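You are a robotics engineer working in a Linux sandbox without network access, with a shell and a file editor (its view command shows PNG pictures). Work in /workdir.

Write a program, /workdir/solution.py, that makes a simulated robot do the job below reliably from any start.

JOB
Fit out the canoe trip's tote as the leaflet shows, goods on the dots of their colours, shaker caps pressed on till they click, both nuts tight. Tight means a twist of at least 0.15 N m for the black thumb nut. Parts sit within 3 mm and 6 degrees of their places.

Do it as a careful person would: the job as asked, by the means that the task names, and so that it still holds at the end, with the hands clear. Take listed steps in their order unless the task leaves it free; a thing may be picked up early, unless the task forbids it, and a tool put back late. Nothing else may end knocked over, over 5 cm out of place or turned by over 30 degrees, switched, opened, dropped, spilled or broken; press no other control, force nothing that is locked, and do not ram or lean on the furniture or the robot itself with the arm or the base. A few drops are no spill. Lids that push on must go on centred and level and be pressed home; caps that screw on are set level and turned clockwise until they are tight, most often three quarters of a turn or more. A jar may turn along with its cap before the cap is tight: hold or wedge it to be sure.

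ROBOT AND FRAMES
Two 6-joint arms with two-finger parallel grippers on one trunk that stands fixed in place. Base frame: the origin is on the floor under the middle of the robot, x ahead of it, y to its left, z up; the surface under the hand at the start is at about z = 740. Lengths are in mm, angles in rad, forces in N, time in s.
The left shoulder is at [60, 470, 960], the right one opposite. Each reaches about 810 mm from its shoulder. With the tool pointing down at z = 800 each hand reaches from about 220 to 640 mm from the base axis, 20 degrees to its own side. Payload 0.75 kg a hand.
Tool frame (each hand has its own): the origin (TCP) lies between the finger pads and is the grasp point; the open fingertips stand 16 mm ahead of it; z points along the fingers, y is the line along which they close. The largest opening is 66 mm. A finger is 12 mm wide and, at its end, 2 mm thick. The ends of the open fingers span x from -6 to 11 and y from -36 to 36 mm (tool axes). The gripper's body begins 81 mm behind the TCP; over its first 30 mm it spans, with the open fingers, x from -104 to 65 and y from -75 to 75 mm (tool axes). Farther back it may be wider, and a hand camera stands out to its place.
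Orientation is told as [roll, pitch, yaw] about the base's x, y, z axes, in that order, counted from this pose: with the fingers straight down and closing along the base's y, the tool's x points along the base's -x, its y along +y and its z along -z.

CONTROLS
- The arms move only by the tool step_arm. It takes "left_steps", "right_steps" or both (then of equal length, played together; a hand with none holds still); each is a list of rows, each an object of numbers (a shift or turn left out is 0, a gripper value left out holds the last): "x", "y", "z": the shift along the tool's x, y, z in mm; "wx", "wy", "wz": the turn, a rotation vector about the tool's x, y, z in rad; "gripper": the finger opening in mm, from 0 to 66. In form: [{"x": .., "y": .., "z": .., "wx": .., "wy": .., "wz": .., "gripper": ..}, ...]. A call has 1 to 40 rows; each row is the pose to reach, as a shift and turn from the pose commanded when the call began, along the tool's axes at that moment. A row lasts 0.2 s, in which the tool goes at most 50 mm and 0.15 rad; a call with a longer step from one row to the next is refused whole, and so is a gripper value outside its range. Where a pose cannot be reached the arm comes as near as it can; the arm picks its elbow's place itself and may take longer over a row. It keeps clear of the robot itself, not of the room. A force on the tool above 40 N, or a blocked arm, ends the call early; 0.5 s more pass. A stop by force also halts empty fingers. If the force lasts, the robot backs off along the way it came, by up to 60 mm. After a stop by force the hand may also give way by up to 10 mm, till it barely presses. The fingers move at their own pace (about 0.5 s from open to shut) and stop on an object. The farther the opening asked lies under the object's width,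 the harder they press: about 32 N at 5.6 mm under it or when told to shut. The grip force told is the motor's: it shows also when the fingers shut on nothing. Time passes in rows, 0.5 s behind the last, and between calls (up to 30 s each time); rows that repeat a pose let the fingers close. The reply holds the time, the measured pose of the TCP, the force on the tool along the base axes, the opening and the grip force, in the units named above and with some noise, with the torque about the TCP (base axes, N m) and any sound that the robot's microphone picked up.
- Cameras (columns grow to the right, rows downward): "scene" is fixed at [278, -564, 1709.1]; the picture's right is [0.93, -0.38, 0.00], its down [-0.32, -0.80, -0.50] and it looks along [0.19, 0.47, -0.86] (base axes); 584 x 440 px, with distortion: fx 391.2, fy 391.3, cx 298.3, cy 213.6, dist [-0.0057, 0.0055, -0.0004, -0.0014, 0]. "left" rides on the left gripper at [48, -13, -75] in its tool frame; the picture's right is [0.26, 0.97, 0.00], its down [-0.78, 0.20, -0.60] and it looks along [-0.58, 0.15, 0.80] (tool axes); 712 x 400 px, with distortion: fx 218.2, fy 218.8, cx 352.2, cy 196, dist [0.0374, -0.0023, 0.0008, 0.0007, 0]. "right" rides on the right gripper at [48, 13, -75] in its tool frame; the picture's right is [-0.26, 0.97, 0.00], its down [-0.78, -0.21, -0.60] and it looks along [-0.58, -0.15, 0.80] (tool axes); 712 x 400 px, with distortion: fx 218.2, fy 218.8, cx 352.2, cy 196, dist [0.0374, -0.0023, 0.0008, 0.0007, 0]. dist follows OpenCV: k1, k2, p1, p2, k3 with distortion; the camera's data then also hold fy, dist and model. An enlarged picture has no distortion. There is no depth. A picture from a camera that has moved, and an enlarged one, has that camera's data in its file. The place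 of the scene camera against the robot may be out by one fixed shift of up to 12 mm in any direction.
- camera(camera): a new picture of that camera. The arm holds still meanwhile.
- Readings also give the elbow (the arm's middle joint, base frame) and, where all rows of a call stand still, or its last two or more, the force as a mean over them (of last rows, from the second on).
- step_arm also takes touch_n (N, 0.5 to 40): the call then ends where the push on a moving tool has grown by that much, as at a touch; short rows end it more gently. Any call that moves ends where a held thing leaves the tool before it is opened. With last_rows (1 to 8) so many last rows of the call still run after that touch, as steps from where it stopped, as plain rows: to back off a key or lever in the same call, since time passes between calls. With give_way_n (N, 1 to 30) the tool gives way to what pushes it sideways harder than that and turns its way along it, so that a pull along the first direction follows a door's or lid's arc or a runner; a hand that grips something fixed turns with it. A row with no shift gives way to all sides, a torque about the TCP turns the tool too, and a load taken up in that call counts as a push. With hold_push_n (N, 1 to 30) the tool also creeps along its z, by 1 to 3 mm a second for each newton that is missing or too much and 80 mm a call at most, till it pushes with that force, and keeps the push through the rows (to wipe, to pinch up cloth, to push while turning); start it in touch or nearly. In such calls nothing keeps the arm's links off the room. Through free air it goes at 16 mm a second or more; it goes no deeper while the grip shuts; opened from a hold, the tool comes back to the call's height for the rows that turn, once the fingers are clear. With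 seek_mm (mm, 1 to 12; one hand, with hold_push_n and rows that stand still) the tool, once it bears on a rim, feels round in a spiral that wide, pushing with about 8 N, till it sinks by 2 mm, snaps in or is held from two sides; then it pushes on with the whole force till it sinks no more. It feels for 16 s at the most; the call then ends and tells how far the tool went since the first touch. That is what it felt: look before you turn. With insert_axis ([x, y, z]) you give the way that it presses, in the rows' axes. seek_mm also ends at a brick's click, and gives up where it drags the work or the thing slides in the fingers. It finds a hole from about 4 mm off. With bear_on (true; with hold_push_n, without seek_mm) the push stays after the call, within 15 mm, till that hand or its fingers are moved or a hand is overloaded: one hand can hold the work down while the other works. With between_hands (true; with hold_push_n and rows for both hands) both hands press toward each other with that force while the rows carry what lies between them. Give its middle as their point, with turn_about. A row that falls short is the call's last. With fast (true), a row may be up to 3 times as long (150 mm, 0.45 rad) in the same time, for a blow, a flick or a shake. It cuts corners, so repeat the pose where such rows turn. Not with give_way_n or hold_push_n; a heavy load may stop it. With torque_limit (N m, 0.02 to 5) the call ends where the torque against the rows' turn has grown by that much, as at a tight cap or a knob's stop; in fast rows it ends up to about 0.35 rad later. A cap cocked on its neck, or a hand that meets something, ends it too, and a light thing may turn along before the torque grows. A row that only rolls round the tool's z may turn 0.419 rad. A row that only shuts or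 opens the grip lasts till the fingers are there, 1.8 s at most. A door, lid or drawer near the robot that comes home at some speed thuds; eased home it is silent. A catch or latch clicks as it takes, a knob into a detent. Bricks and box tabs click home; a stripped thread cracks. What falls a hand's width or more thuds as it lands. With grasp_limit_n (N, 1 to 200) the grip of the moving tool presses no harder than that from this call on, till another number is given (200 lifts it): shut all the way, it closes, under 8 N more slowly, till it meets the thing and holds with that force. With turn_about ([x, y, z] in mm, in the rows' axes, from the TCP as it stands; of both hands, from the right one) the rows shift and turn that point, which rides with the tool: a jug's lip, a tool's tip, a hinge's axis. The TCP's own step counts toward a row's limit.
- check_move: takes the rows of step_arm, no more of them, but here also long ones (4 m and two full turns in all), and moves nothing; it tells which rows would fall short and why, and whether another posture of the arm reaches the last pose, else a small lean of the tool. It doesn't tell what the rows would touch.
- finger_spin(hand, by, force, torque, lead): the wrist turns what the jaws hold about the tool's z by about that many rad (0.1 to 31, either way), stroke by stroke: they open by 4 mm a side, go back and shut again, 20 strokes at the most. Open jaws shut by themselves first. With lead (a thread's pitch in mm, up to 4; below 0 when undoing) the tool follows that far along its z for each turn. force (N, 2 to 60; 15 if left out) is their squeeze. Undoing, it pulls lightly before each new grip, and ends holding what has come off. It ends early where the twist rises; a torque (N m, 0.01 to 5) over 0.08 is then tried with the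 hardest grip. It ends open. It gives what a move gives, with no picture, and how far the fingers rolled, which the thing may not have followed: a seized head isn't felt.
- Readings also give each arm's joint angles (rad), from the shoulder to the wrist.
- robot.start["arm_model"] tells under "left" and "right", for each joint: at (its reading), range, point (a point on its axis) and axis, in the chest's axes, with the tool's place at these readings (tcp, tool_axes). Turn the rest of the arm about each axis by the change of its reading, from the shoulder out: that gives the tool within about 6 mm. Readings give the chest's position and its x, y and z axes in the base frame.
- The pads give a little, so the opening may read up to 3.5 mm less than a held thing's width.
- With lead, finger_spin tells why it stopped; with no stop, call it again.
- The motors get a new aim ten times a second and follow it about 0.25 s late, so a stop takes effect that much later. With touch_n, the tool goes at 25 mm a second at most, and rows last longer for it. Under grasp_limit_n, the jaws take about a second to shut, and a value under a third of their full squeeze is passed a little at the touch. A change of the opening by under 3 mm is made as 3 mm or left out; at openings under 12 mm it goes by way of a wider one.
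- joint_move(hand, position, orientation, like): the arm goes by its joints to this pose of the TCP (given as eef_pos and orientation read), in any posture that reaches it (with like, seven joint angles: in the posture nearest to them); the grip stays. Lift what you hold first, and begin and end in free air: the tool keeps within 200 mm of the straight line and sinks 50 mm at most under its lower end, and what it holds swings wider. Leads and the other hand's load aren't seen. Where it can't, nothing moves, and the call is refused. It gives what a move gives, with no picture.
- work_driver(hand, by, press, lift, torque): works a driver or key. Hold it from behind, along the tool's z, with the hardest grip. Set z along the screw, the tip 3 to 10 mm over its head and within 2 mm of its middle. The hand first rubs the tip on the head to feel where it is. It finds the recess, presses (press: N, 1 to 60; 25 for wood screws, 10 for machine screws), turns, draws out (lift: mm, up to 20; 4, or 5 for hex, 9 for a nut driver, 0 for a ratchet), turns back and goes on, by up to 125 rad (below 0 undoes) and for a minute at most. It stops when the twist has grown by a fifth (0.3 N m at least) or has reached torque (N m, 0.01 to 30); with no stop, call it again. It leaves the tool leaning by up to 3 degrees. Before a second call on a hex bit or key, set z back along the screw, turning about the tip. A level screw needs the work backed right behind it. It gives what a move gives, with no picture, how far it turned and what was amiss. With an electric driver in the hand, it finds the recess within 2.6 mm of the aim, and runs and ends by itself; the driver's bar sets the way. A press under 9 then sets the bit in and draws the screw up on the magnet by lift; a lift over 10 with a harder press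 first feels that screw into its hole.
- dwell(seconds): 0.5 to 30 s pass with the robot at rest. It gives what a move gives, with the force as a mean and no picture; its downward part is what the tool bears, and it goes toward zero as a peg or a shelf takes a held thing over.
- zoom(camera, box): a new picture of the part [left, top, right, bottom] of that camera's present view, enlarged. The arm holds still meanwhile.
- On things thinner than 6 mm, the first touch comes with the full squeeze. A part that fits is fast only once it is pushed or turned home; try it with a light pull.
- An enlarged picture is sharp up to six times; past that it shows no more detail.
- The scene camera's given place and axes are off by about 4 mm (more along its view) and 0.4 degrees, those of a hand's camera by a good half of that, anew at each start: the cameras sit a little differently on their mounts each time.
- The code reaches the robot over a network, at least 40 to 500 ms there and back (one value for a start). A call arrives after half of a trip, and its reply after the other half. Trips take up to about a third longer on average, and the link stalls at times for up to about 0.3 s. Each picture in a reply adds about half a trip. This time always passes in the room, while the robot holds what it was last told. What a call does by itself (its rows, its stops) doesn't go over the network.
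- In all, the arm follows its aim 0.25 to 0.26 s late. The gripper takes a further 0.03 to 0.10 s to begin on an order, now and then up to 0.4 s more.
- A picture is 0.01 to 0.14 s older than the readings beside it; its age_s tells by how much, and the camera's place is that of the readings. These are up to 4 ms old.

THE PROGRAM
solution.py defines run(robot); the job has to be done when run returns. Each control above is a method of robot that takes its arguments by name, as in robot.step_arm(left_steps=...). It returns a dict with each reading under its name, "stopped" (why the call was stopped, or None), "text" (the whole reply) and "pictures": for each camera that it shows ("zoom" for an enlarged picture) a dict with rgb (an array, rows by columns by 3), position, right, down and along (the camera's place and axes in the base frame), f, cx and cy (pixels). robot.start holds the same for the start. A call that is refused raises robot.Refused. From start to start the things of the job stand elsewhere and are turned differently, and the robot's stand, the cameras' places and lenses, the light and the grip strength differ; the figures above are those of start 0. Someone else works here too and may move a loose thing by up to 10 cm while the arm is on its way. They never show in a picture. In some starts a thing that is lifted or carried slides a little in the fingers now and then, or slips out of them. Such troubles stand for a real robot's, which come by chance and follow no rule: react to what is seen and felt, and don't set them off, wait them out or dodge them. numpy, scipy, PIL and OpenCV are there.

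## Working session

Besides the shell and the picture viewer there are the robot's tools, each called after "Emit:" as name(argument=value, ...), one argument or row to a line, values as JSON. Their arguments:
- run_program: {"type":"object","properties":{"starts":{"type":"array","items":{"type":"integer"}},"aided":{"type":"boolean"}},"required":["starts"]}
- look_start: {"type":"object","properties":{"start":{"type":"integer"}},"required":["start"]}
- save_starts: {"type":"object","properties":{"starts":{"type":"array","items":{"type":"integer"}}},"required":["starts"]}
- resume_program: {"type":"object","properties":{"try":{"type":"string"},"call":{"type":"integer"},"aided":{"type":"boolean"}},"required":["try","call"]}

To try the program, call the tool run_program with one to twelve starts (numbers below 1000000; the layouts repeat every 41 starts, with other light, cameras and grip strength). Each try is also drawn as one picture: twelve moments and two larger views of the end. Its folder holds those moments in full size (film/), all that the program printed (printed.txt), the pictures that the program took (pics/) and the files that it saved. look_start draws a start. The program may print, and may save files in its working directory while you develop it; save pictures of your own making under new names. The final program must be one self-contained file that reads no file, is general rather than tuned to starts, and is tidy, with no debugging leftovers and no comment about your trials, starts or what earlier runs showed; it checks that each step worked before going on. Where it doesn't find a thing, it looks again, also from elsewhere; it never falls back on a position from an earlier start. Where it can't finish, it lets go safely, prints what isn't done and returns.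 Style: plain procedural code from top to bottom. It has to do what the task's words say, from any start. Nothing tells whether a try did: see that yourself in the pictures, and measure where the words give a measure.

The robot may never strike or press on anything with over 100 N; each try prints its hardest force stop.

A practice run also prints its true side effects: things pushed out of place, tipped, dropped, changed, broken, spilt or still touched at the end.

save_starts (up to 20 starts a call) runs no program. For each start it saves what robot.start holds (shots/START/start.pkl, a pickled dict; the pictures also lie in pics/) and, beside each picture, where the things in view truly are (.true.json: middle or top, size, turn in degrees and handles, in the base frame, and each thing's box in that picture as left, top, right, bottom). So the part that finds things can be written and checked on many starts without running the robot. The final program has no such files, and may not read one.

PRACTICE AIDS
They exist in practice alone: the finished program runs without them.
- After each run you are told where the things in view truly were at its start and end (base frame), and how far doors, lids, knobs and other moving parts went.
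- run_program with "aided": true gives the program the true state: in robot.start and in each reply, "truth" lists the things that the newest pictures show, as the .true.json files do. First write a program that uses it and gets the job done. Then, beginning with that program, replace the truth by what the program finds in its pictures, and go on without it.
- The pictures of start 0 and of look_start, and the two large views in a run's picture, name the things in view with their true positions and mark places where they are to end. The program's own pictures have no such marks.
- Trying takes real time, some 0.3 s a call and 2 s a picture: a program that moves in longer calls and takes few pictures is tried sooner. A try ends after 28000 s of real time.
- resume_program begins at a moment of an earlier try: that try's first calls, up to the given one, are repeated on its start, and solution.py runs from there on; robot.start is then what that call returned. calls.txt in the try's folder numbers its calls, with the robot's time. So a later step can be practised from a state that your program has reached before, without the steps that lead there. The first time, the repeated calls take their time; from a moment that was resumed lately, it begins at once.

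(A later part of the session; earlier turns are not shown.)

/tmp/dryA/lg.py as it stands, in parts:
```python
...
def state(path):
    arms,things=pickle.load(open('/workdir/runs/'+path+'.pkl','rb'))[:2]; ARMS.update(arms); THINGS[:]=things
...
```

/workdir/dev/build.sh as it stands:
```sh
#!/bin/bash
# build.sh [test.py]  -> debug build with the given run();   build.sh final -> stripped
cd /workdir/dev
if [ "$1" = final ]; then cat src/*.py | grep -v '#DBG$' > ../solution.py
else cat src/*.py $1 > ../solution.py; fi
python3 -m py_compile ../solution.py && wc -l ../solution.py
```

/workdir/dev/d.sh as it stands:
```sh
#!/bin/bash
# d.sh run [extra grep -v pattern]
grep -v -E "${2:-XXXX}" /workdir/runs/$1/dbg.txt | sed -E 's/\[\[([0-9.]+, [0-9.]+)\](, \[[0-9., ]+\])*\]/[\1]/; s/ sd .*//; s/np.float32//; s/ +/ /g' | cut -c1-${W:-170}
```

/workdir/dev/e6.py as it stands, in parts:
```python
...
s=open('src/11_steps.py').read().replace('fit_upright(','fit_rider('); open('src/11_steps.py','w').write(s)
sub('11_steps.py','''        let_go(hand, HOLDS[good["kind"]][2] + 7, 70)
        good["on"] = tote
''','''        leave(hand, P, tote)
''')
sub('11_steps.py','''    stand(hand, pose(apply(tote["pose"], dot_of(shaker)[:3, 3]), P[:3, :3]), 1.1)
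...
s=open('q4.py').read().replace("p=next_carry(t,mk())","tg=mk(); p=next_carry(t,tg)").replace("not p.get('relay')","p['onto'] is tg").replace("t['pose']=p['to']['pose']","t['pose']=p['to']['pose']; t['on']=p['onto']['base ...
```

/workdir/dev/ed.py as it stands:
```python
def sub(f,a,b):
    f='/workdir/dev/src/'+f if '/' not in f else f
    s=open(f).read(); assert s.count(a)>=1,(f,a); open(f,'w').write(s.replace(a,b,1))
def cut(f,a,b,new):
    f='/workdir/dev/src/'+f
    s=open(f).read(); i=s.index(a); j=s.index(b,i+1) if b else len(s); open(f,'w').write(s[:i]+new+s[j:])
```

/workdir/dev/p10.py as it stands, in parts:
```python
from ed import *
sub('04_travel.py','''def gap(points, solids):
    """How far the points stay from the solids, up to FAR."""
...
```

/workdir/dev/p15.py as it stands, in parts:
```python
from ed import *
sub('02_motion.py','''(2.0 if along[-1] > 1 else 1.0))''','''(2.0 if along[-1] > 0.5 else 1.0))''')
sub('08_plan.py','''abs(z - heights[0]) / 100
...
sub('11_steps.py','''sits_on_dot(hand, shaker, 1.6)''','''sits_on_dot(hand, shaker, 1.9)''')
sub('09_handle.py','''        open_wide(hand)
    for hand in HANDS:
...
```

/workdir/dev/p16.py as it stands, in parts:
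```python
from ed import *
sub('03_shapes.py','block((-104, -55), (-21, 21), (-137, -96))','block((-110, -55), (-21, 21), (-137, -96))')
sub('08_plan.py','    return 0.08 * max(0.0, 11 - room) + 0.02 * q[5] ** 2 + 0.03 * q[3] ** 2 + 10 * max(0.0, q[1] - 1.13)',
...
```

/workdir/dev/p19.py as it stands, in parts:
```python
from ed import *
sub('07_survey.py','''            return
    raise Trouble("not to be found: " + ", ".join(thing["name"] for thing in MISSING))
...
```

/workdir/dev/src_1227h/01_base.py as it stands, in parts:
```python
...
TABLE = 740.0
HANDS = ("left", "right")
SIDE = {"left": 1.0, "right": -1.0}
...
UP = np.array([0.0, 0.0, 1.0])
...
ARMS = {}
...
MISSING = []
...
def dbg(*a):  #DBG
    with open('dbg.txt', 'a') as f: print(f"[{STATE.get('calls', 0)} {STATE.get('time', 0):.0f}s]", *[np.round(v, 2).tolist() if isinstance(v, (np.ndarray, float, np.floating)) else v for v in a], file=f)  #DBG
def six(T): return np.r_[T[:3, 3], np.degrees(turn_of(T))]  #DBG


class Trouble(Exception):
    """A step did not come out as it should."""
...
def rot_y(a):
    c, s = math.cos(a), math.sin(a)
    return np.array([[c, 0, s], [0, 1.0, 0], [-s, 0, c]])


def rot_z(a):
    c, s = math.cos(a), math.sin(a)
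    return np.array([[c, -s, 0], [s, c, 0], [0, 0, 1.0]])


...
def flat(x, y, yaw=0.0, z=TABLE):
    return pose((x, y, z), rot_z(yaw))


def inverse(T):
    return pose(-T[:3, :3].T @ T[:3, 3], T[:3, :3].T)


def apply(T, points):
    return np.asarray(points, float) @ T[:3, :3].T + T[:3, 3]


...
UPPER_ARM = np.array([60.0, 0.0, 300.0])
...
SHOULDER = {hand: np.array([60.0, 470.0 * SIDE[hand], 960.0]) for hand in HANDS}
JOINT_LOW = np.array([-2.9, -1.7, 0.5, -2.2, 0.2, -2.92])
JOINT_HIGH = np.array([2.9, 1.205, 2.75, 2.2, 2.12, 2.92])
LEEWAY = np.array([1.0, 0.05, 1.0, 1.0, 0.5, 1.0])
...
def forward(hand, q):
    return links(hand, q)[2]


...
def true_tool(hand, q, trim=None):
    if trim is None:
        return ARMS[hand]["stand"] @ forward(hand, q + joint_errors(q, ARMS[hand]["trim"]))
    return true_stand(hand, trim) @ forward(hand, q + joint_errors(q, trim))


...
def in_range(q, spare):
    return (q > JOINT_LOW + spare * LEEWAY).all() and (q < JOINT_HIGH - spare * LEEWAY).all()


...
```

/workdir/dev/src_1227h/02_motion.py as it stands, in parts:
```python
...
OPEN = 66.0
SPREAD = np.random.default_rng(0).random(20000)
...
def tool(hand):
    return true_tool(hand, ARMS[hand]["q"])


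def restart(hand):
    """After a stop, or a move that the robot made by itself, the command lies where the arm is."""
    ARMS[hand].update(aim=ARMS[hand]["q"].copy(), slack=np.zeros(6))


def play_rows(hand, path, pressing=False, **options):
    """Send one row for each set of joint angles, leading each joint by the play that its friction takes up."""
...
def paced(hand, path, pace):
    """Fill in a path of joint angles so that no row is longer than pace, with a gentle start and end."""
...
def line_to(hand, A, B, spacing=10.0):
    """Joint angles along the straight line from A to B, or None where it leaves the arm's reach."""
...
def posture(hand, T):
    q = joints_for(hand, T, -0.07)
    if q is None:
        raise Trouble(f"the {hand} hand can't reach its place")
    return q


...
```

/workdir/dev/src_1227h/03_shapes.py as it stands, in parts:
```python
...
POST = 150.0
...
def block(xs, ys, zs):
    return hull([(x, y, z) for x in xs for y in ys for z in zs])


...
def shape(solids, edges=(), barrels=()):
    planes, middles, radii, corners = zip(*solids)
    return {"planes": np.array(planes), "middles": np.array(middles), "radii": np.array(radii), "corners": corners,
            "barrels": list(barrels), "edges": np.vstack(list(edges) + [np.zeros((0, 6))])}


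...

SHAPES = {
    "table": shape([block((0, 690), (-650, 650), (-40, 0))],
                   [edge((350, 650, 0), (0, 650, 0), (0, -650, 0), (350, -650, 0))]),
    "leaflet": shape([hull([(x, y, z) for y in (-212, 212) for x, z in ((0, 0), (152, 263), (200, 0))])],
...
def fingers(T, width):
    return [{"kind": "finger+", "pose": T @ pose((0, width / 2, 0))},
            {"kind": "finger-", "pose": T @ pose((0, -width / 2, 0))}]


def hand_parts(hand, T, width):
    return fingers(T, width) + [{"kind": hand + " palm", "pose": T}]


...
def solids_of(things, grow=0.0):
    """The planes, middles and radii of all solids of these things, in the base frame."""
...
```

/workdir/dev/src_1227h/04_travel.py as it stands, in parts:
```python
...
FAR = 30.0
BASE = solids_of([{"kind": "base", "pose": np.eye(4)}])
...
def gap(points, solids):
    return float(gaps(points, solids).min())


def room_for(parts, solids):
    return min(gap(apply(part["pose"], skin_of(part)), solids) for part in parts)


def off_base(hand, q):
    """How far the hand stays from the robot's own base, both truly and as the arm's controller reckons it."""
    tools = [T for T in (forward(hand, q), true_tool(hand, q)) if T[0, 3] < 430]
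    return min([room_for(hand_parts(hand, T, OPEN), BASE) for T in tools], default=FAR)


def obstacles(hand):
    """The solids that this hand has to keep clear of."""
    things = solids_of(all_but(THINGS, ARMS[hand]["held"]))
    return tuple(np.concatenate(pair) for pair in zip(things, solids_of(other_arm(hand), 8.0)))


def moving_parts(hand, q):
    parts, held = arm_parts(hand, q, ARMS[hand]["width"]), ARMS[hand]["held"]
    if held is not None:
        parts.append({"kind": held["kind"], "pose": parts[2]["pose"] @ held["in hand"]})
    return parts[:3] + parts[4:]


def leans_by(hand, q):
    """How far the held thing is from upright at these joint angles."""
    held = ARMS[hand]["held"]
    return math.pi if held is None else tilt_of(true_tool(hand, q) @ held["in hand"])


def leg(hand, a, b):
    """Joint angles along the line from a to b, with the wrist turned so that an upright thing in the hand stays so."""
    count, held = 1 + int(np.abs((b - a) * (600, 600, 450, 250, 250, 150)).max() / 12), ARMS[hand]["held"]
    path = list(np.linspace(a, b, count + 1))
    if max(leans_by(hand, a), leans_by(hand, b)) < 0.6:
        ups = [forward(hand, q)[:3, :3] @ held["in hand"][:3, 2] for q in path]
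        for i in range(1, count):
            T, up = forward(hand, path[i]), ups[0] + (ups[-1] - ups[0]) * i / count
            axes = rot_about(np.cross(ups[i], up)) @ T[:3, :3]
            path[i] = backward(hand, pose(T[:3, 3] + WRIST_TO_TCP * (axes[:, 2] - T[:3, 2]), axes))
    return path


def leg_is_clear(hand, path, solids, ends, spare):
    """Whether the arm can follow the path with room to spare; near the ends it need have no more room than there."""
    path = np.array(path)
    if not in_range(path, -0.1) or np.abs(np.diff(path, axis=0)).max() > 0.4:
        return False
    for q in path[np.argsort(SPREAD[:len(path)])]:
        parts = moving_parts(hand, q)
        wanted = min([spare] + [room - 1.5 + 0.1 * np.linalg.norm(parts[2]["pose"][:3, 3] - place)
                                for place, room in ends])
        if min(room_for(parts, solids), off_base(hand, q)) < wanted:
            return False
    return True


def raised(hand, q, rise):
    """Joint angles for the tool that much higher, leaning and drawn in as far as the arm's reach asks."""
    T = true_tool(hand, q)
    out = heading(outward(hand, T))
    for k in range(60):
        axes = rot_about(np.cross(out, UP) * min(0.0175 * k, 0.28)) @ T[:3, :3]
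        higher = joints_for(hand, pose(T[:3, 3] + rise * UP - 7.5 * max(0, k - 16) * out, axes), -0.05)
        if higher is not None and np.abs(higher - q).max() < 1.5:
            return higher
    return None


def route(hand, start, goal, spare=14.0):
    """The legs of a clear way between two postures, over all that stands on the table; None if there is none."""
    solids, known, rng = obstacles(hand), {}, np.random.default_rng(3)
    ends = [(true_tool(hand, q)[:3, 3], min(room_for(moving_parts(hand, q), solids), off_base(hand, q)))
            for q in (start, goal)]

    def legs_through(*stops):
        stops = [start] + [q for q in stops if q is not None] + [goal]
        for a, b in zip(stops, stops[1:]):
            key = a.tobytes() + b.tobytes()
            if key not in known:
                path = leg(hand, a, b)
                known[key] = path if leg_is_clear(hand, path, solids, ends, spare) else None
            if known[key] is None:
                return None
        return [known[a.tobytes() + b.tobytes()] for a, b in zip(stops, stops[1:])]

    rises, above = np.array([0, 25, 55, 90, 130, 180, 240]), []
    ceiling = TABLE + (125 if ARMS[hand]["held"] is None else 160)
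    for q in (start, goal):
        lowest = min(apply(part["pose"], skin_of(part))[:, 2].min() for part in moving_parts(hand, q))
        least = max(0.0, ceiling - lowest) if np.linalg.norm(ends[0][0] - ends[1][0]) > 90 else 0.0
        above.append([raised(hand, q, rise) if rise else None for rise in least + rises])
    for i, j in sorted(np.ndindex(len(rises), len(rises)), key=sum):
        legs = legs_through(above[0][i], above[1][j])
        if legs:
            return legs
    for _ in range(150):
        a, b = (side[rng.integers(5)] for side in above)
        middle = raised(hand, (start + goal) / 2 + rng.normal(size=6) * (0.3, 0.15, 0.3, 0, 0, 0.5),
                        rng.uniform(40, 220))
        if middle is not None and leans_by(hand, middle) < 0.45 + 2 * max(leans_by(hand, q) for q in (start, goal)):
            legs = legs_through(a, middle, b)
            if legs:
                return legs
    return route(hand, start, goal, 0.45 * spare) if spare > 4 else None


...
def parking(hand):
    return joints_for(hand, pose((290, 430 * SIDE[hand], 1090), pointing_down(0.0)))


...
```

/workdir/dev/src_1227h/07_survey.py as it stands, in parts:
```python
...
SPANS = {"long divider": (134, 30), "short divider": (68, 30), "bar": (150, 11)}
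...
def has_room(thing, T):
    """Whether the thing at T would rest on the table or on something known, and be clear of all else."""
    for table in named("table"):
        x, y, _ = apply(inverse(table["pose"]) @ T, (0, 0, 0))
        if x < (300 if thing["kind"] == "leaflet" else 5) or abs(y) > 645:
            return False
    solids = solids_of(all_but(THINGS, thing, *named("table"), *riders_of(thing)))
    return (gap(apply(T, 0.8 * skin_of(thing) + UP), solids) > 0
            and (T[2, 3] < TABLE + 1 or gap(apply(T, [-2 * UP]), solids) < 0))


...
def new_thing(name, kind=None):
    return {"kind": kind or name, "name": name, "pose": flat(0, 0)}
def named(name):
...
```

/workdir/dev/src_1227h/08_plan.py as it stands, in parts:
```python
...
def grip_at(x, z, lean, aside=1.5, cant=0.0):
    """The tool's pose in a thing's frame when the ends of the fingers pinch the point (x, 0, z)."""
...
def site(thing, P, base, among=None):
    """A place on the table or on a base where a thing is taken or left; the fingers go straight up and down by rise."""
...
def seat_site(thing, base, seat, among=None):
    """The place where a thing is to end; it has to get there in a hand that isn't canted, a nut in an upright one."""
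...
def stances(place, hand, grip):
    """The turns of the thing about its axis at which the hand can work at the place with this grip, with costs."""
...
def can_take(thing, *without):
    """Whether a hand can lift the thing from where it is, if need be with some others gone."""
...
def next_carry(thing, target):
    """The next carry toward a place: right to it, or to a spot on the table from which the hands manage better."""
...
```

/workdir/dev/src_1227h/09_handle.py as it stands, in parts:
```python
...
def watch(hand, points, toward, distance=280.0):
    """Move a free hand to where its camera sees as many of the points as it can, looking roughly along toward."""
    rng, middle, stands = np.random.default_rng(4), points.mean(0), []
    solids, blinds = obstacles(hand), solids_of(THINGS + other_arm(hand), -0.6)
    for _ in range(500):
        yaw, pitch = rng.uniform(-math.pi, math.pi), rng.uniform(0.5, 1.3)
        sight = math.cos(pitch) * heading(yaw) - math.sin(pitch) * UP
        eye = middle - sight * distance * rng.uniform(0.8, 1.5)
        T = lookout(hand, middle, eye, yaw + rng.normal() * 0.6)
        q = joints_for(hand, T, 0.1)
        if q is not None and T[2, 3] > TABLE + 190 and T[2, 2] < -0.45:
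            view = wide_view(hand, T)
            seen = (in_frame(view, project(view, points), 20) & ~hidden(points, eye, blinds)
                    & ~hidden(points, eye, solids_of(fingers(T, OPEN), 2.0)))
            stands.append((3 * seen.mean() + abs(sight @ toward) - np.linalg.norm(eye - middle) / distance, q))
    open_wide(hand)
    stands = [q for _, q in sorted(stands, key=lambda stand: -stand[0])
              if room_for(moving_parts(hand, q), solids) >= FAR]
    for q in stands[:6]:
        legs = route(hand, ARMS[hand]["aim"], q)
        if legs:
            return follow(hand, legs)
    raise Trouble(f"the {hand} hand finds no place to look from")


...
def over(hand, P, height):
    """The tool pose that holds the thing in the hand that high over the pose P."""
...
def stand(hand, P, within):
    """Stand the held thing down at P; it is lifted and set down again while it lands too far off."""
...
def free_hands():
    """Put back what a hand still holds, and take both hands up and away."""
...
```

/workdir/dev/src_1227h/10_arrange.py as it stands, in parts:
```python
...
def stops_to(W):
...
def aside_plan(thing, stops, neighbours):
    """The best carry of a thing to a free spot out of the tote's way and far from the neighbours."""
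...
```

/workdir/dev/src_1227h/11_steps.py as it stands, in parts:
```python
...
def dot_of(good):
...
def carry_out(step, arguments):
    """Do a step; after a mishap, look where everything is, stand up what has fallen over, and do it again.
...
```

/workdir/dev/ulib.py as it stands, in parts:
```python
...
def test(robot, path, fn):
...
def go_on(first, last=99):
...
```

```bash
cd /workdir/dev; cat ed.py; cat > p20.py <<'EOF'
from ed import *
sub('03_shapes.py','''    "table": shape([block((0, 690), (-650, 650), (-40, 0))],
''','''    "table": shape([block((0, 690), (-650, 650), (-40, 0)), SIDE_WALL],
''')
sub('03_shapes.py','''SHAPES = {
''','''SIDE_WALL = block((-700, 700), (-800, -698), (0, 800))
SHAPES = {
''')
cut('04_travel.py','def off_base(hand, q):','def obstacles(hand):','''def off_base(hand, q):
    """How far the back of the arm stays from the wall, and the hand from the robot's own base.

    The hand counts both where it truly is and where the arm's controller reckons it.
    """
    back = SHOULDER[hand] + rot_z(-SIDE[hand] * q[0]) @ rot_y(q[1]) @ (UPPER_ARM[2] * UP)
    tools = [T for T in (forward(hand, q), true_tool(hand, q)) if T[0, 3] < 430]
    return min([room_for(hand_parts(hand, T, OPEN), BASE) for T in tools]
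               + [gap(back[None], solids_of(named("table"), 50.0))])


''')
sub('04_travel.py','''def leans_by(hand, q):''','''def clearance(hand, q, solids):
    return min(room_for(moving_parts(hand, q), solids), off_base(hand, q))


def leans_by(hand, q):''')
cut('04_travel.py','def leg_is_clear(','def raised(','''def leg_is_clear(hand, path, solids, ends, spare):
    """Whether the arm can follow the path with room to spare; over its ends it need have no more room than there."""
    path = np.array(path)
    if not in_range(path, -0.1) or np.abs(np.diff(path, axis=0)).max() > 0.4:
        return False
    for q in path[np.argsort(SPREAD[:len(path)])]:
        place = true_tool(hand, q)[:2, 3]
        wanted = min([spare] + [room - 1.5 + 0.2 * np.linalg.norm(place - end[:2]) for end, room in ends])
        if clearance(hand, q, solids) < wanted:
            return False
    return True


''')
sub('04_travel.py','''def route(hand, start, goal, spare=14.0):
    """The legs of a clear way between two postures, over all that stands on the table; None if there is none."""
    solids, known, rng = obstacles(hand), {}, np.random.default_rng(3)
    ends = [(true_tool(hand, q)[:3, 3], min(room_for(moving_parts(hand, q), solids), off_base(hand, q)))
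            for q in (start, goal)]
''','''def route(hand, start, goal, spare=27.0):
    """The legs of a clear way between two postures, over all that stands on the table; None if there is none.

    Long things are carried high over the studs, since their ends dip when they turn in the fingers.
    """
    solids, known, rng, held = obstacles(hand), {}, np.random.default_rng(3), ARMS[hand]["held"]
    start = np.clip(start, JOINT_LOW - 0.09 * LEEWAY, JOINT_HIGH + 0.09 * LEEWAY)
    ends = [(true_tool(hand, q)[:3, 3], clearance(hand, q, solids)) for q in (start, goal)]
''')
sub('04_travel.py','''    ceiling = TABLE + (125 if ARMS[hand]["held"] is None else 160)
''','''    ceiling = TABLE + (125 if held is None else 235 if held["kind"] in SPANS else 160)
''')
sub('04_travel.py','''0.45 * spare) if spare > 4 else None''','''0.45 * spare) if spare > 2 else None''')
sub('09_handle.py','''    stands = [q for _, q in sorted(stands, key=lambda stand: -stand[0])
              if room_for(moving_parts(hand, q), solids) >= FAR]
''','''    stands = [q for _, q in sorted(stands, key=lambda stand: -stand[0]) if clearance(hand, q, solids) >= FAR]
''')
sub('02_motion.py','''            restart(hand)
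            return False
    return True
''','''            restart(hand)
            return False
        if len(path):
            path = [*paced(hand, [arm["aim"], path[0]], 25.0), *path[1:]]
    return True
''')
EOF
python3 p20.py && ./build.sh ulib.py && cat > q78.py <<'EOF'
from lg import *
import time
def show(h,start,goal):
    t0=time.time(); legs=route(h,start,goal); solids=obstacles(h)
    print('   time',round(time.time()-t0,1), None if legs is None else [(np.round(true_tool(h,p[-1])[:3,3]).tolist(),[round(clearance(h,q,solids)) for q in p[::max(1,len(p)//6)]]) for p in legs])
state('064_start120/trouble474'); h='right'; t=ARMS[h]['held']; tote=named('tote')[0]
b=min(stances(seat_site(t,tote,dot_of(t)),h,inverse(t['in hand'])),key=lambda s:s['cost']); show(h,ARMS[h]['aim'],posture(h,over(h,b['pose'],72)))
state('064_start120/trouble192'); h='left'; t=ARMS[h]['held']; ARMS['right']['q']=parking('right'); P=t['home'][0]
show(h,posture(h,over(h,P,site(t,P,named('rack')[0])['rise'])),ARMS[h]['q'])
state('064_start114/trouble640'); h='right'; show(h,ARMS[h]['aim'],parking(h))
state('064_start117/trouble680'); t=named('bar')[0]; print(np.round(six(t['pose']))); tote=named('tote')[0]
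for h in HANDS: ARMS[h].update(q=parking(h),aim=parking(h))
print(next_carry(t,seat_site(t,tote,flat(0,0,z=POST))) is None, can_take(t)); p=aside_plan(t,stops_to(tote['pose']),()); print(p['hand'],p['cost'],np.round(six(p['grip'])),np.round(six(p['to']['pose'])))
EOF
python3 q78.py
```

```text
def sub(f,a,b):
    f='/workdir/dev/src/'+f if '/' not in f else f
    s=open(f).read(); assert s.count(a)>=1,(f,a); open(f,'w').write(s.replace(a,b,1))
def cut(f,a,b,new):
    f='/workdir/dev/src/'+f
    s=open(f).read(); i=s.index(a); j=s.index(b,i+1) if b else len(s); open(f,'w').write(s[:i]+new+s[j:])
2876 ../solution.py
   time 0.3 None
   time 0.1 [([446.0, 299.0, 1026.0], [26, 30, 30, 30, 30, 30, 30, 30]), ([442.0, 32.0, 1031.0], [30, 30, 30, 30, 30, 30, 30]), ([442.0, 32.0, 891.0], [30, 30, 30, 30, 30, 30, 30, 30, 27])]
   time 0.1 [([290.0, -430.0, 1090.0], [30, 30, 30, 30, 30, 30, 30])]
[ 363. -577.  740.    0.    0.   -4.]
True True
right 2.0477827358140877 [  0.   2.  22.  -1. 173. -17.] [ 415. -521.  740.    0.    0.    0.]
```

```bash
cd /workdir/dev; cat > q79.py <<'EOF'
from lg import *
state('064_start120/trouble474'); h='right'; t=ARMS[h]['held']; tote=named('tote')[0]; solids=obstacles(h); q=ARMS[h]['aim']
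for rise in (90,130,180):
    print([(round(clearance(h,u,solids),1),np.round(true_tool(h,u)[:2,3]-true_tool(h,q)[:2,3]).tolist()) for u in leg(h,q,raised(h,q,rise))[::2]])
print([round(room_for([p],solids),1) for p in moving_parts(h,raised(h,q,40))])
EOF
python3 q79.py
```

```text
[(0.0, [0.0, 0.0]), (0.1, [2.0, 2.0]), (-0.7, [3.0, 3.0]), (-0.9, [3.0, 3.0]), (-0.4, [2.0, 2.0]), (0.9, [1.0, 1.0])]
[(0.0, [0.0, 0.0]), (-1.0, [3.0, 3.0]), (-2.7, [5.0, 5.0]), (-3.5, [6.0, 6.0]), (-3.3, [6.0, 5.0]), (-2.1, [4.0, 4.0]), (11.0, [2.0, 2.0])]
[(0.0, [0.0, 0.0]), (-2.5, [5.0, 4.0]), (-5.5, [9.0, 8.0]), (-6.2, [11.0, 10.0]), (-5.3, [12.0, 10.0]), (1.1, [11.0, 10.0]), (3.4, [9.0, 8.0]), (27.1, [5.0, 5.0]), (30.0, [-0.0, -0.0])]
[30.0, 17.3, 30.0, 30.0, 2.1]
```

```bash
cd /workdir/dev; cat > p21.py <<'EOF'
from ed import *
sub('04_travel.py','''    """Joint angles along the line from a to b, with the wrist turned so that an upright thing in the hand stays so."""
''','''    """Joint angles from a to b, straight if one lies over the other; an upright thing in the hand stays upright."""
    A, B = true_tool(hand, a), true_tool(hand, b)
    plumb = np.linalg.norm(A[:2, 3] - B[:2, 3]) < 5 and line_to(hand, A, B, 15.0)
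    if plumb:
        return [a] + plumb
''')
EOF
python3 p21.py && ./build.sh ulib.py && python3 q78.py; cat mk63.sh; ls /workdir/runs/063_start33 /workdir/runs/064_start33 | tr '\n' ' '; sed -n '380,386p' /workdir/runs/063_start33/calls.txt; grep KEEP /workdir/runs/064_start33/dbg.txt | head -12 | tr '\n' ' '; cat /workdir/runs/063_start33/printed.txt
```

```text
2880 ../solution.py
   time 0.1 [([287.0, -260.0, 1001.0], [0, 2, 2, 2, 2, 2, 2, 2, 7, 13, 13]), ([322.0, -67.0, 976.0], [13, 12, 25, 30, 30, 30, 30]), ([322.0, -67.0, 897.0], [30, 28, 28, 19, 15, 12, 9])]
   time 0.1 [([446.0, 299.0, 1026.0], [26, 30, 30, 30, 30, 30, 30]), ([442.0, 32.0, 1031.0], [30, 30, 30, 30, 30, 30, 30]), ([442.0, 32.0, 891.0], [30, 30, 30, 30, 30, 30, 30, 30, 30, 30, 27])]
   time 0.1 [([290.0, -430.0, 1090.0], [30, 30, 30, 30, 30, 30, 30])]
[ 363. -577.  740.    0.    0.   -4.]
True True
right 2.0477827358140877 [  0.   2.  22.  -1. 173. -17.] [ 415. -521.  740.    0.    0.    0.]
#!/bin/bash
# mk63.sh run troubleN first last
cat > /workdir/dev/u63.py <<F

def go():
    first = [True]
    def step():
        if first: first.clear(); raise Trouble('test')
    carry_out(step, ())
    go_on($3, $4)
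def run(robot): test(robot, '/workdir/runs/$1/trouble$2.pkl', go)
F
/workdir/dev/build.sh "ulib.py u63.py"
/workdir/runs/063_start33: calls.txt film film.png pics printed.txt solution.py  /workdir/runs/064_start33: calls.txt dbg.txt film film.png k0.pkl k1.pkl k10.pkl k11.pkl k12.pkl k13.pkl k14.pkl k15.pkl k16.pkl k17.pkl k18.pkl k19.pkl k2.pkl k20.pkl k21.pkl k22.pkl k3.pkl k4.pkl k5.pkl k6.pkl k7.pkl k8.pkl k9.pkl log.pkl pics printed.txt solution.py trouble319.pkl 380 735.3 s step_arm
381 736.8 s step_arm
382 738.5 s step_arm
383 742.3 s step_arm
384 743.6 s step_arm
385 743.8 s zoom
386 746.6 s step_arm
[89 153s] KEEP k0 [104 212s] KEEP k1 [138 268s] KEEP k2 [189 370s] KEEP k3 [224 438s] KEEP k4 [260 503s] KEEP k5 [278 541s] KEEP k6 [297 580s] KEEP k7 [320 640s] KEEP trouble319 [389 760s] KEEP k8 [407 798s] KEEP k9 [425 836s] KEEP k10 Mishap: the right hand was stopped on its way up.
Mishap: the right hand was stopped on its way.
Mishap: not to be found: cap.
Mishap: not to be found: cap.
Mishap: not to be found: cap.
Mishap: not to be found: cap.
Mishap: not to be found: cap.
Stopped: a step keeps failing. Not done: the match tin, the pepper shaker, the cinnamon shaker, the salt shaker, the chili shaker, the pepper shaker's cap, the cinnamon shaker's cap, the salt shaker's cap, the chili shaker's cap, the check of the goods, the bar, starting the right nut, starting the left nut, tightening the right nut, tightening the left nut.
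```

```bash
cd /workdir/dev; sed -n '372,381p' /workdir/runs/063_start33/calls.txt | tr '\n' ';'; cat > u71.py <<'EOF'


def go():
    tin = named('match tin')[0]
    dbg('right at', tool('right')[:3, 3], ARMS['right']['width'], 'tin', tin['pose'][:3, 3])
    tin.update({'in hand': inverse(grip_at(0, 66, 0.3)), 'home': (tin['pose'], None), 'askew': True})
    tin['pose'] = tool('right') @ tin['in hand']
    first = [True]
    def step():
        if first: first.clear(); raise Trouble('test')
    carry_out(step, ())
    go_on(8, 9)
def run(robot): test(robot, '/workdir/runs/064_start33/k8.pkl', go)
EOF
./build.sh "ulib.py u71.py"
```

```text
372 715.7 s zoom;373 721.5 s step_arm;374 724.6 s step_arm;375 724.8 s zoom;376 726.5 s step_arm;377 728.5 s step_arm;378 730.7 s step_arm;379 732.4 s step_arm;380 735.3 s step_arm;381 736.8 s step_arm;2893 ../solution.py
```

Emit:
resume_program(
  try="063_start33",
  call=380,
)

```text
start 33: the program ran to its end; ended at 2289 s after 779 calls; force stops 0; side effects: none; picture: runs/066_start33/film.png
truly, at the start (base frame, mm): plywood tote middle [414.0, 8.0, 828.0], turned -92.0 degrees; long divider middle [420.0, 220.0, 778.0], turned 0.0 degrees; short divider middle [420.0, 260.0, 778.0], turned 0.0 degrees; short divider middle [420.0, 300.0, 778.0], turned 0.0 degrees; short divider middle [420.0, 340.0, 778.0], turned 0.0 degrees; salt shaker middle [401.0, -447.0, 782.0], turned -69.0 degrees; pepper shaker middle [634.0, -348.0, 782.0], turned -80.0 degrees; cinnamon shaker middle [664.0, -451.0, 782.0], turned 143.0 degrees; chili shaker middle [576.0, 82.0, 782.0], turned 2.0 degrees; oil flask middle [333.0, -315.0, 797.0], turned 13.0 degrees; syrup flask middle [551.0, -215.0,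 797.0], turned -157.0 degrees; soap flask middle [493.0, -465.0, 797.0], turned 156.0 degrees; match tin middle [337.0, -236.0, 787.0], turned 153.0 degrees; carrying bar middle [279.0, 20.0, 748.0], turned -90.0 degrees; shaker cap middle [245.0, -180.0, 747.0], turned 91.0 degrees; shaker cap middle [450.0, -198.0, 747.0], turned 72.0 degrees
truly, at the end (base frame, mm): plywood tote middle [425.0, 25.0, 828.0], turned -103.0 degrees; long divider middle [425.0, 24.0, 779.0], turned -103.0 degrees; short divider middle [409.0, -40.0, 779.0], turned -13.0 degrees; short divider middle [425.0, 24.0, 779.0], turned -13.0 degrees; short divider middle [440.0, 88.0, 779.0], turned -13.0 degrees; salt shaker middle [401.0, -447.0, 782.0], turned -69.0 degrees; pepper shaker middle [634.0, -348.0, 782.0], turned -80.0 degrees; cinnamon shaker middle [664.0, -451.0, 782.0], turned 143.0 degrees; chili shaker middle [576.0, 82.0, 782.0], turned 2.0 degrees; oil flask middle [481.0, 113.0, 806.0], turned -57.0 degrees; syrup flask middle [465.0, 49.0, 806.0], turned -136.0 degrees; soap flask middle [449.0, -15.0, 806.0], turned -157.0 degrees; match tin middle [336.0, -236.0, 787.0], turned -97.0 degrees; carrying bar middle [279.0, 22.0, 748.0], turned -90.0 degrees; shaker cap middle [211.0, -190.0, 747.0], turned 124.0 degrees; shaker cap middle [450.0, -198.0, 747.0], turned 72.0 degrees
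Mishap: test.
Mishap: not to be found: cap.
Mishap: not to be found: cap.
Mishap: not to be found: cap.
Mishap: not to be found: cap.
Mishap: not to be found: cap.
Mishap: not to be found: cap.
```

```bash
cd /workdir/dev; W=200 ./d.sh 066_start33 'dots|sight|calib|settle|either|search (bar|shaker|nut|flask)' | head -40; python3 - <<'EOF'
from lg import *
state('064_start33/k8'); print(np.round(six(named('table')[0]['pose']),2), apply(inverse(named('table')[0]['pose']),(211,-190,740)))
EOF
```

```text
[0 735s] state differs left
[0 735s] state differs right
[0 735s] right at [337.87, -224.58, 990.34] 0.0 tin [334.49, -230.99, 740.11]
[0 735s] TROUBLE test ['carry_out', 'step']
[0 735s] KEEP trouble-1
[45 798s] search tin 0.0 []
[45 798s] search tin 9.0 []
[45 798s] search cap 0.0 [0.8100000023841858, 0.7900000214576721, 0.7699999809265137]
[45 798s] askew match tin [(0.47, [220.0, -171.0, 773.0], 98), (0.38, [218.0, -167.0, 782.0], 109), (0.3, [218.0, -172.0, 778.0], 90)]
[45 798s] search tin 0.0 []
[45 798s] search tin 9.0 []
[45 798s] search cap 0.0 []
[45 798s] askew cap [(0.44, [236.0, -181.0, 766.0], 110), (0.36, [241.0, -177.0, 763.0], 92), (0.32, [403.0, -128.0, 771.0], 90)]
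[87 883s] search tin 0.0 []
[87 883s] search tin 9.0 []
[87 883s] search cap 0.0 []
[87 883s] askew match tin [(0.32, [231.0, -190.0, 795.0], 33), (0.32, [236.0, -197.0, 794.0], 22), (0.26, [252.0, -185.0, 767.0], 83)]
[87 883s] search tin 0.0 []
[87 883s] search tin 9.0 []
[87 883s] search cap 0.0 []
[87 883s] askew cap [(0.36, [238.0, -196.0, 763.0], 55), (0.35, [241.0, -192.0, 768.0], 113), (0.34, [239.0, -200.0, 763.0], 69)]
[129 968s] search tin 0.0 []
[129 968s] search tin 9.0 []
[129 968s] search cap 0.0 []
[129 968s] askew match tin [(0.26, [242.0, -200.0, 793.0], 161), (0.26, [518.0, 55.0, 798.0], 162), (0.25, [254.0, -184.0, 779.0], 113)]
[129 968s] search tin 0.0 []
[129 968s] search tin 9.0 []
[129 968s] search cap 0.0 []
[129 968s] askew cap [(0.38, [347.0, -114.0, 762.0], 119), (0.28, [348.0, -111.0, 762.0], 51), (0.27, [342.0, -118.0, 761.0], 65)]
[131 1002s] closely match tin 0.5899999737739563 211 [199.23, -126.41, 769.58, 50.11, 79.39, -50.21]
[131 1002s] pick up match tin right [-5.49, 0.97, 74.44, 12.04, 137.56, -4.62] 46.6 [232.12, -193.18, 775.23, -75.35, -109.65, -21.68]
[133 1009s] askew fit [0.64, 0.58, 0.55] [-6.11, -3.24, 3.65, -0.98, -2.12, -0.0]
[139 1021s] gripped match tin 45.8 [0.2, -2.2, 0.75, 0.34, 0.04, 0.17]
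[141 1022s] held match tin [0.79, 280.0] 0.0 slid [0.99, 0.25, 1.21, -0.5, 1.11, 0.47] base [0.99, 0.25, 1.21, -0.5, 1.11, 0.47]
[143 1032s] held match tin [0.75, 274.0] 0.0 slid [-1.24, -0.06, -0.91, 0.05, -0.34, -0.05] base [-1.24, -0.06, -0.91, 0.05, -0.34, -0.05]
[145 1036s] lower -3 [0.28, -0.18, 0.77, 0.17, -0.32, 0.19] [-2.2, -0.3, 7.9]
[147 1039s] TROUBLE not to be found: cap ['carry_out']
[147 1039s] KEEP trouble146
[191 1100s] search tin 0.0 [0.7099999785423279]
[191 1100s] search cap 0.0 [0.8100000023841858, 0.7799999713897705, 0.7799999713897705]
[2.0518e+02 4.4300e+00 7.4000e+02 0.0000e+00 0.0000e+00 6.2000e-01] [ 3.69948911e+00 -1.94477444e+02  2.39671954e-06]
```

```bash
cd /workdir/dev; python3 - <<'EOF'
from ed import *
sub('07_survey.py','''if x < (300 if thing["kind"] == "leaflet" else 5) or abs(y) > 645:''','''if x < (300 if thing["kind"] == "leaflet" else -3) or abs(y) > 653:''')
EOF
cat > u71.py <<'EOF'


def go():
    MISSING.append(dict(new_thing('cap'), pose=flat(245, -180)))
    carry_out(lambda: None, ())
    for name in ('match tin', 'pepper shaker'): carry_out(put_good, (name,))
    carry_out(put_cap, ('pepper shaker',))
    free_hands()
def run(robot): test(robot, '/workdir/runs/066_start33/trouble146.pkl', go)
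EOF
./build.sh "ulib.py u71.py"; sed -n '525,529p' /workdir/runs/066_start33/calls.txt
```

```text
2889 ../solution.py
525 1036.2 s step_arm
526 1037.7 s step_arm
527 1039.4 s step_arm
528 1041.3 s step_arm
529 1044.7 s step_arm
```

Emit:
resume_program(
  try="066_start33",
  call=527,
)

```text
start 33: the program ran to its end; ended at 1263 s after 117 calls; force stops 0; side effects: none; picture: runs/067_start33/film.png
truly, at the start (base frame, mm): plywood tote middle [414.0, 8.0, 828.0], turned -92.0 degrees; long divider middle [420.0, 220.0, 778.0], turned 0.0 degrees; short divider middle [420.0, 260.0, 778.0], turned 0.0 degrees; short divider middle [420.0, 300.0, 778.0], turned 0.0 degrees; short divider middle [420.0, 340.0, 778.0], turned 0.0 degrees; salt shaker middle [401.0, -447.0, 782.0], turned -69.0 degrees; pepper shaker middle [634.0, -348.0, 782.0], turned -80.0 degrees; cinnamon shaker middle [664.0, -451.0, 782.0], turned 143.0 degrees; chili shaker middle [576.0, 82.0, 782.0], turned 2.0 degrees; oil flask middle [333.0, -315.0, 797.0], turned 13.0 degrees; syrup flask middle [551.0, -215.0, 797.0], turned -157.0 degrees; soap flask middle [493.0, -465.0, 797.0], turned 156.0 degrees; match tin middle [337.0, -236.0, 787.0], turned 153.0 degrees; carrying bar middle [279.0, 20.0, 748.0], turned -90.0 degrees; shaker cap middle [245.0, -180.0, 747.0], turned 91.0 degrees; shaker cap middle [450.0, -198.0, 747.0], turned 72.0 degrees
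truly, at the end (base frame, mm): plywood tote middle [425.0, 25.0, 828.0], turned -103.0 degrees; long divider middle [425.0, 24.0, 779.0], turned -103.0 degrees; short divider middle [409.0, -40.0, 779.0], turned -13.0 degrees; short divider middle [425.0, 24.0, 779.0], turned -13.0 degrees; short divider middle [440.0, 88.0, 779.0], turned -13.0 degrees; salt shaker middle [401.0, -447.0, 782.0], turned -69.0 degrees; pepper shaker middle [400.0, 64.0, 791.0], turned -42.0 degrees; cinnamon shaker middle [664.0, -451.0, 782.0], turned 143.0 degrees; chili shaker middle [576.0, 82.0, 782.0], turned 2.0 degrees; oil flask middle [481.0, 113.0, 806.0], turned -57.0 degrees; syrup flask middle [465.0, 49.0, 806.0], turned -136.0 degrees; soap flask middle [449.0, -15.0, 806.0], turned -157.0 degrees; match tin middle [434.0, -80.0, 796.0], turned -60.0 degrees; carrying bar middle [279.0, 22.0, 748.0], turned -90.0 degrees; shaker cap middle [400.0, 64.0, 831.0], turned 41.0 degrees; shaker cap middle [450.0, -198.0, 747.0], turned 72.0 degrees
```

```bash
cd /workdir/dev; ./build.sh ulib.py; cp -r src src_1227i
```

```text
2880 ../solution.py
```

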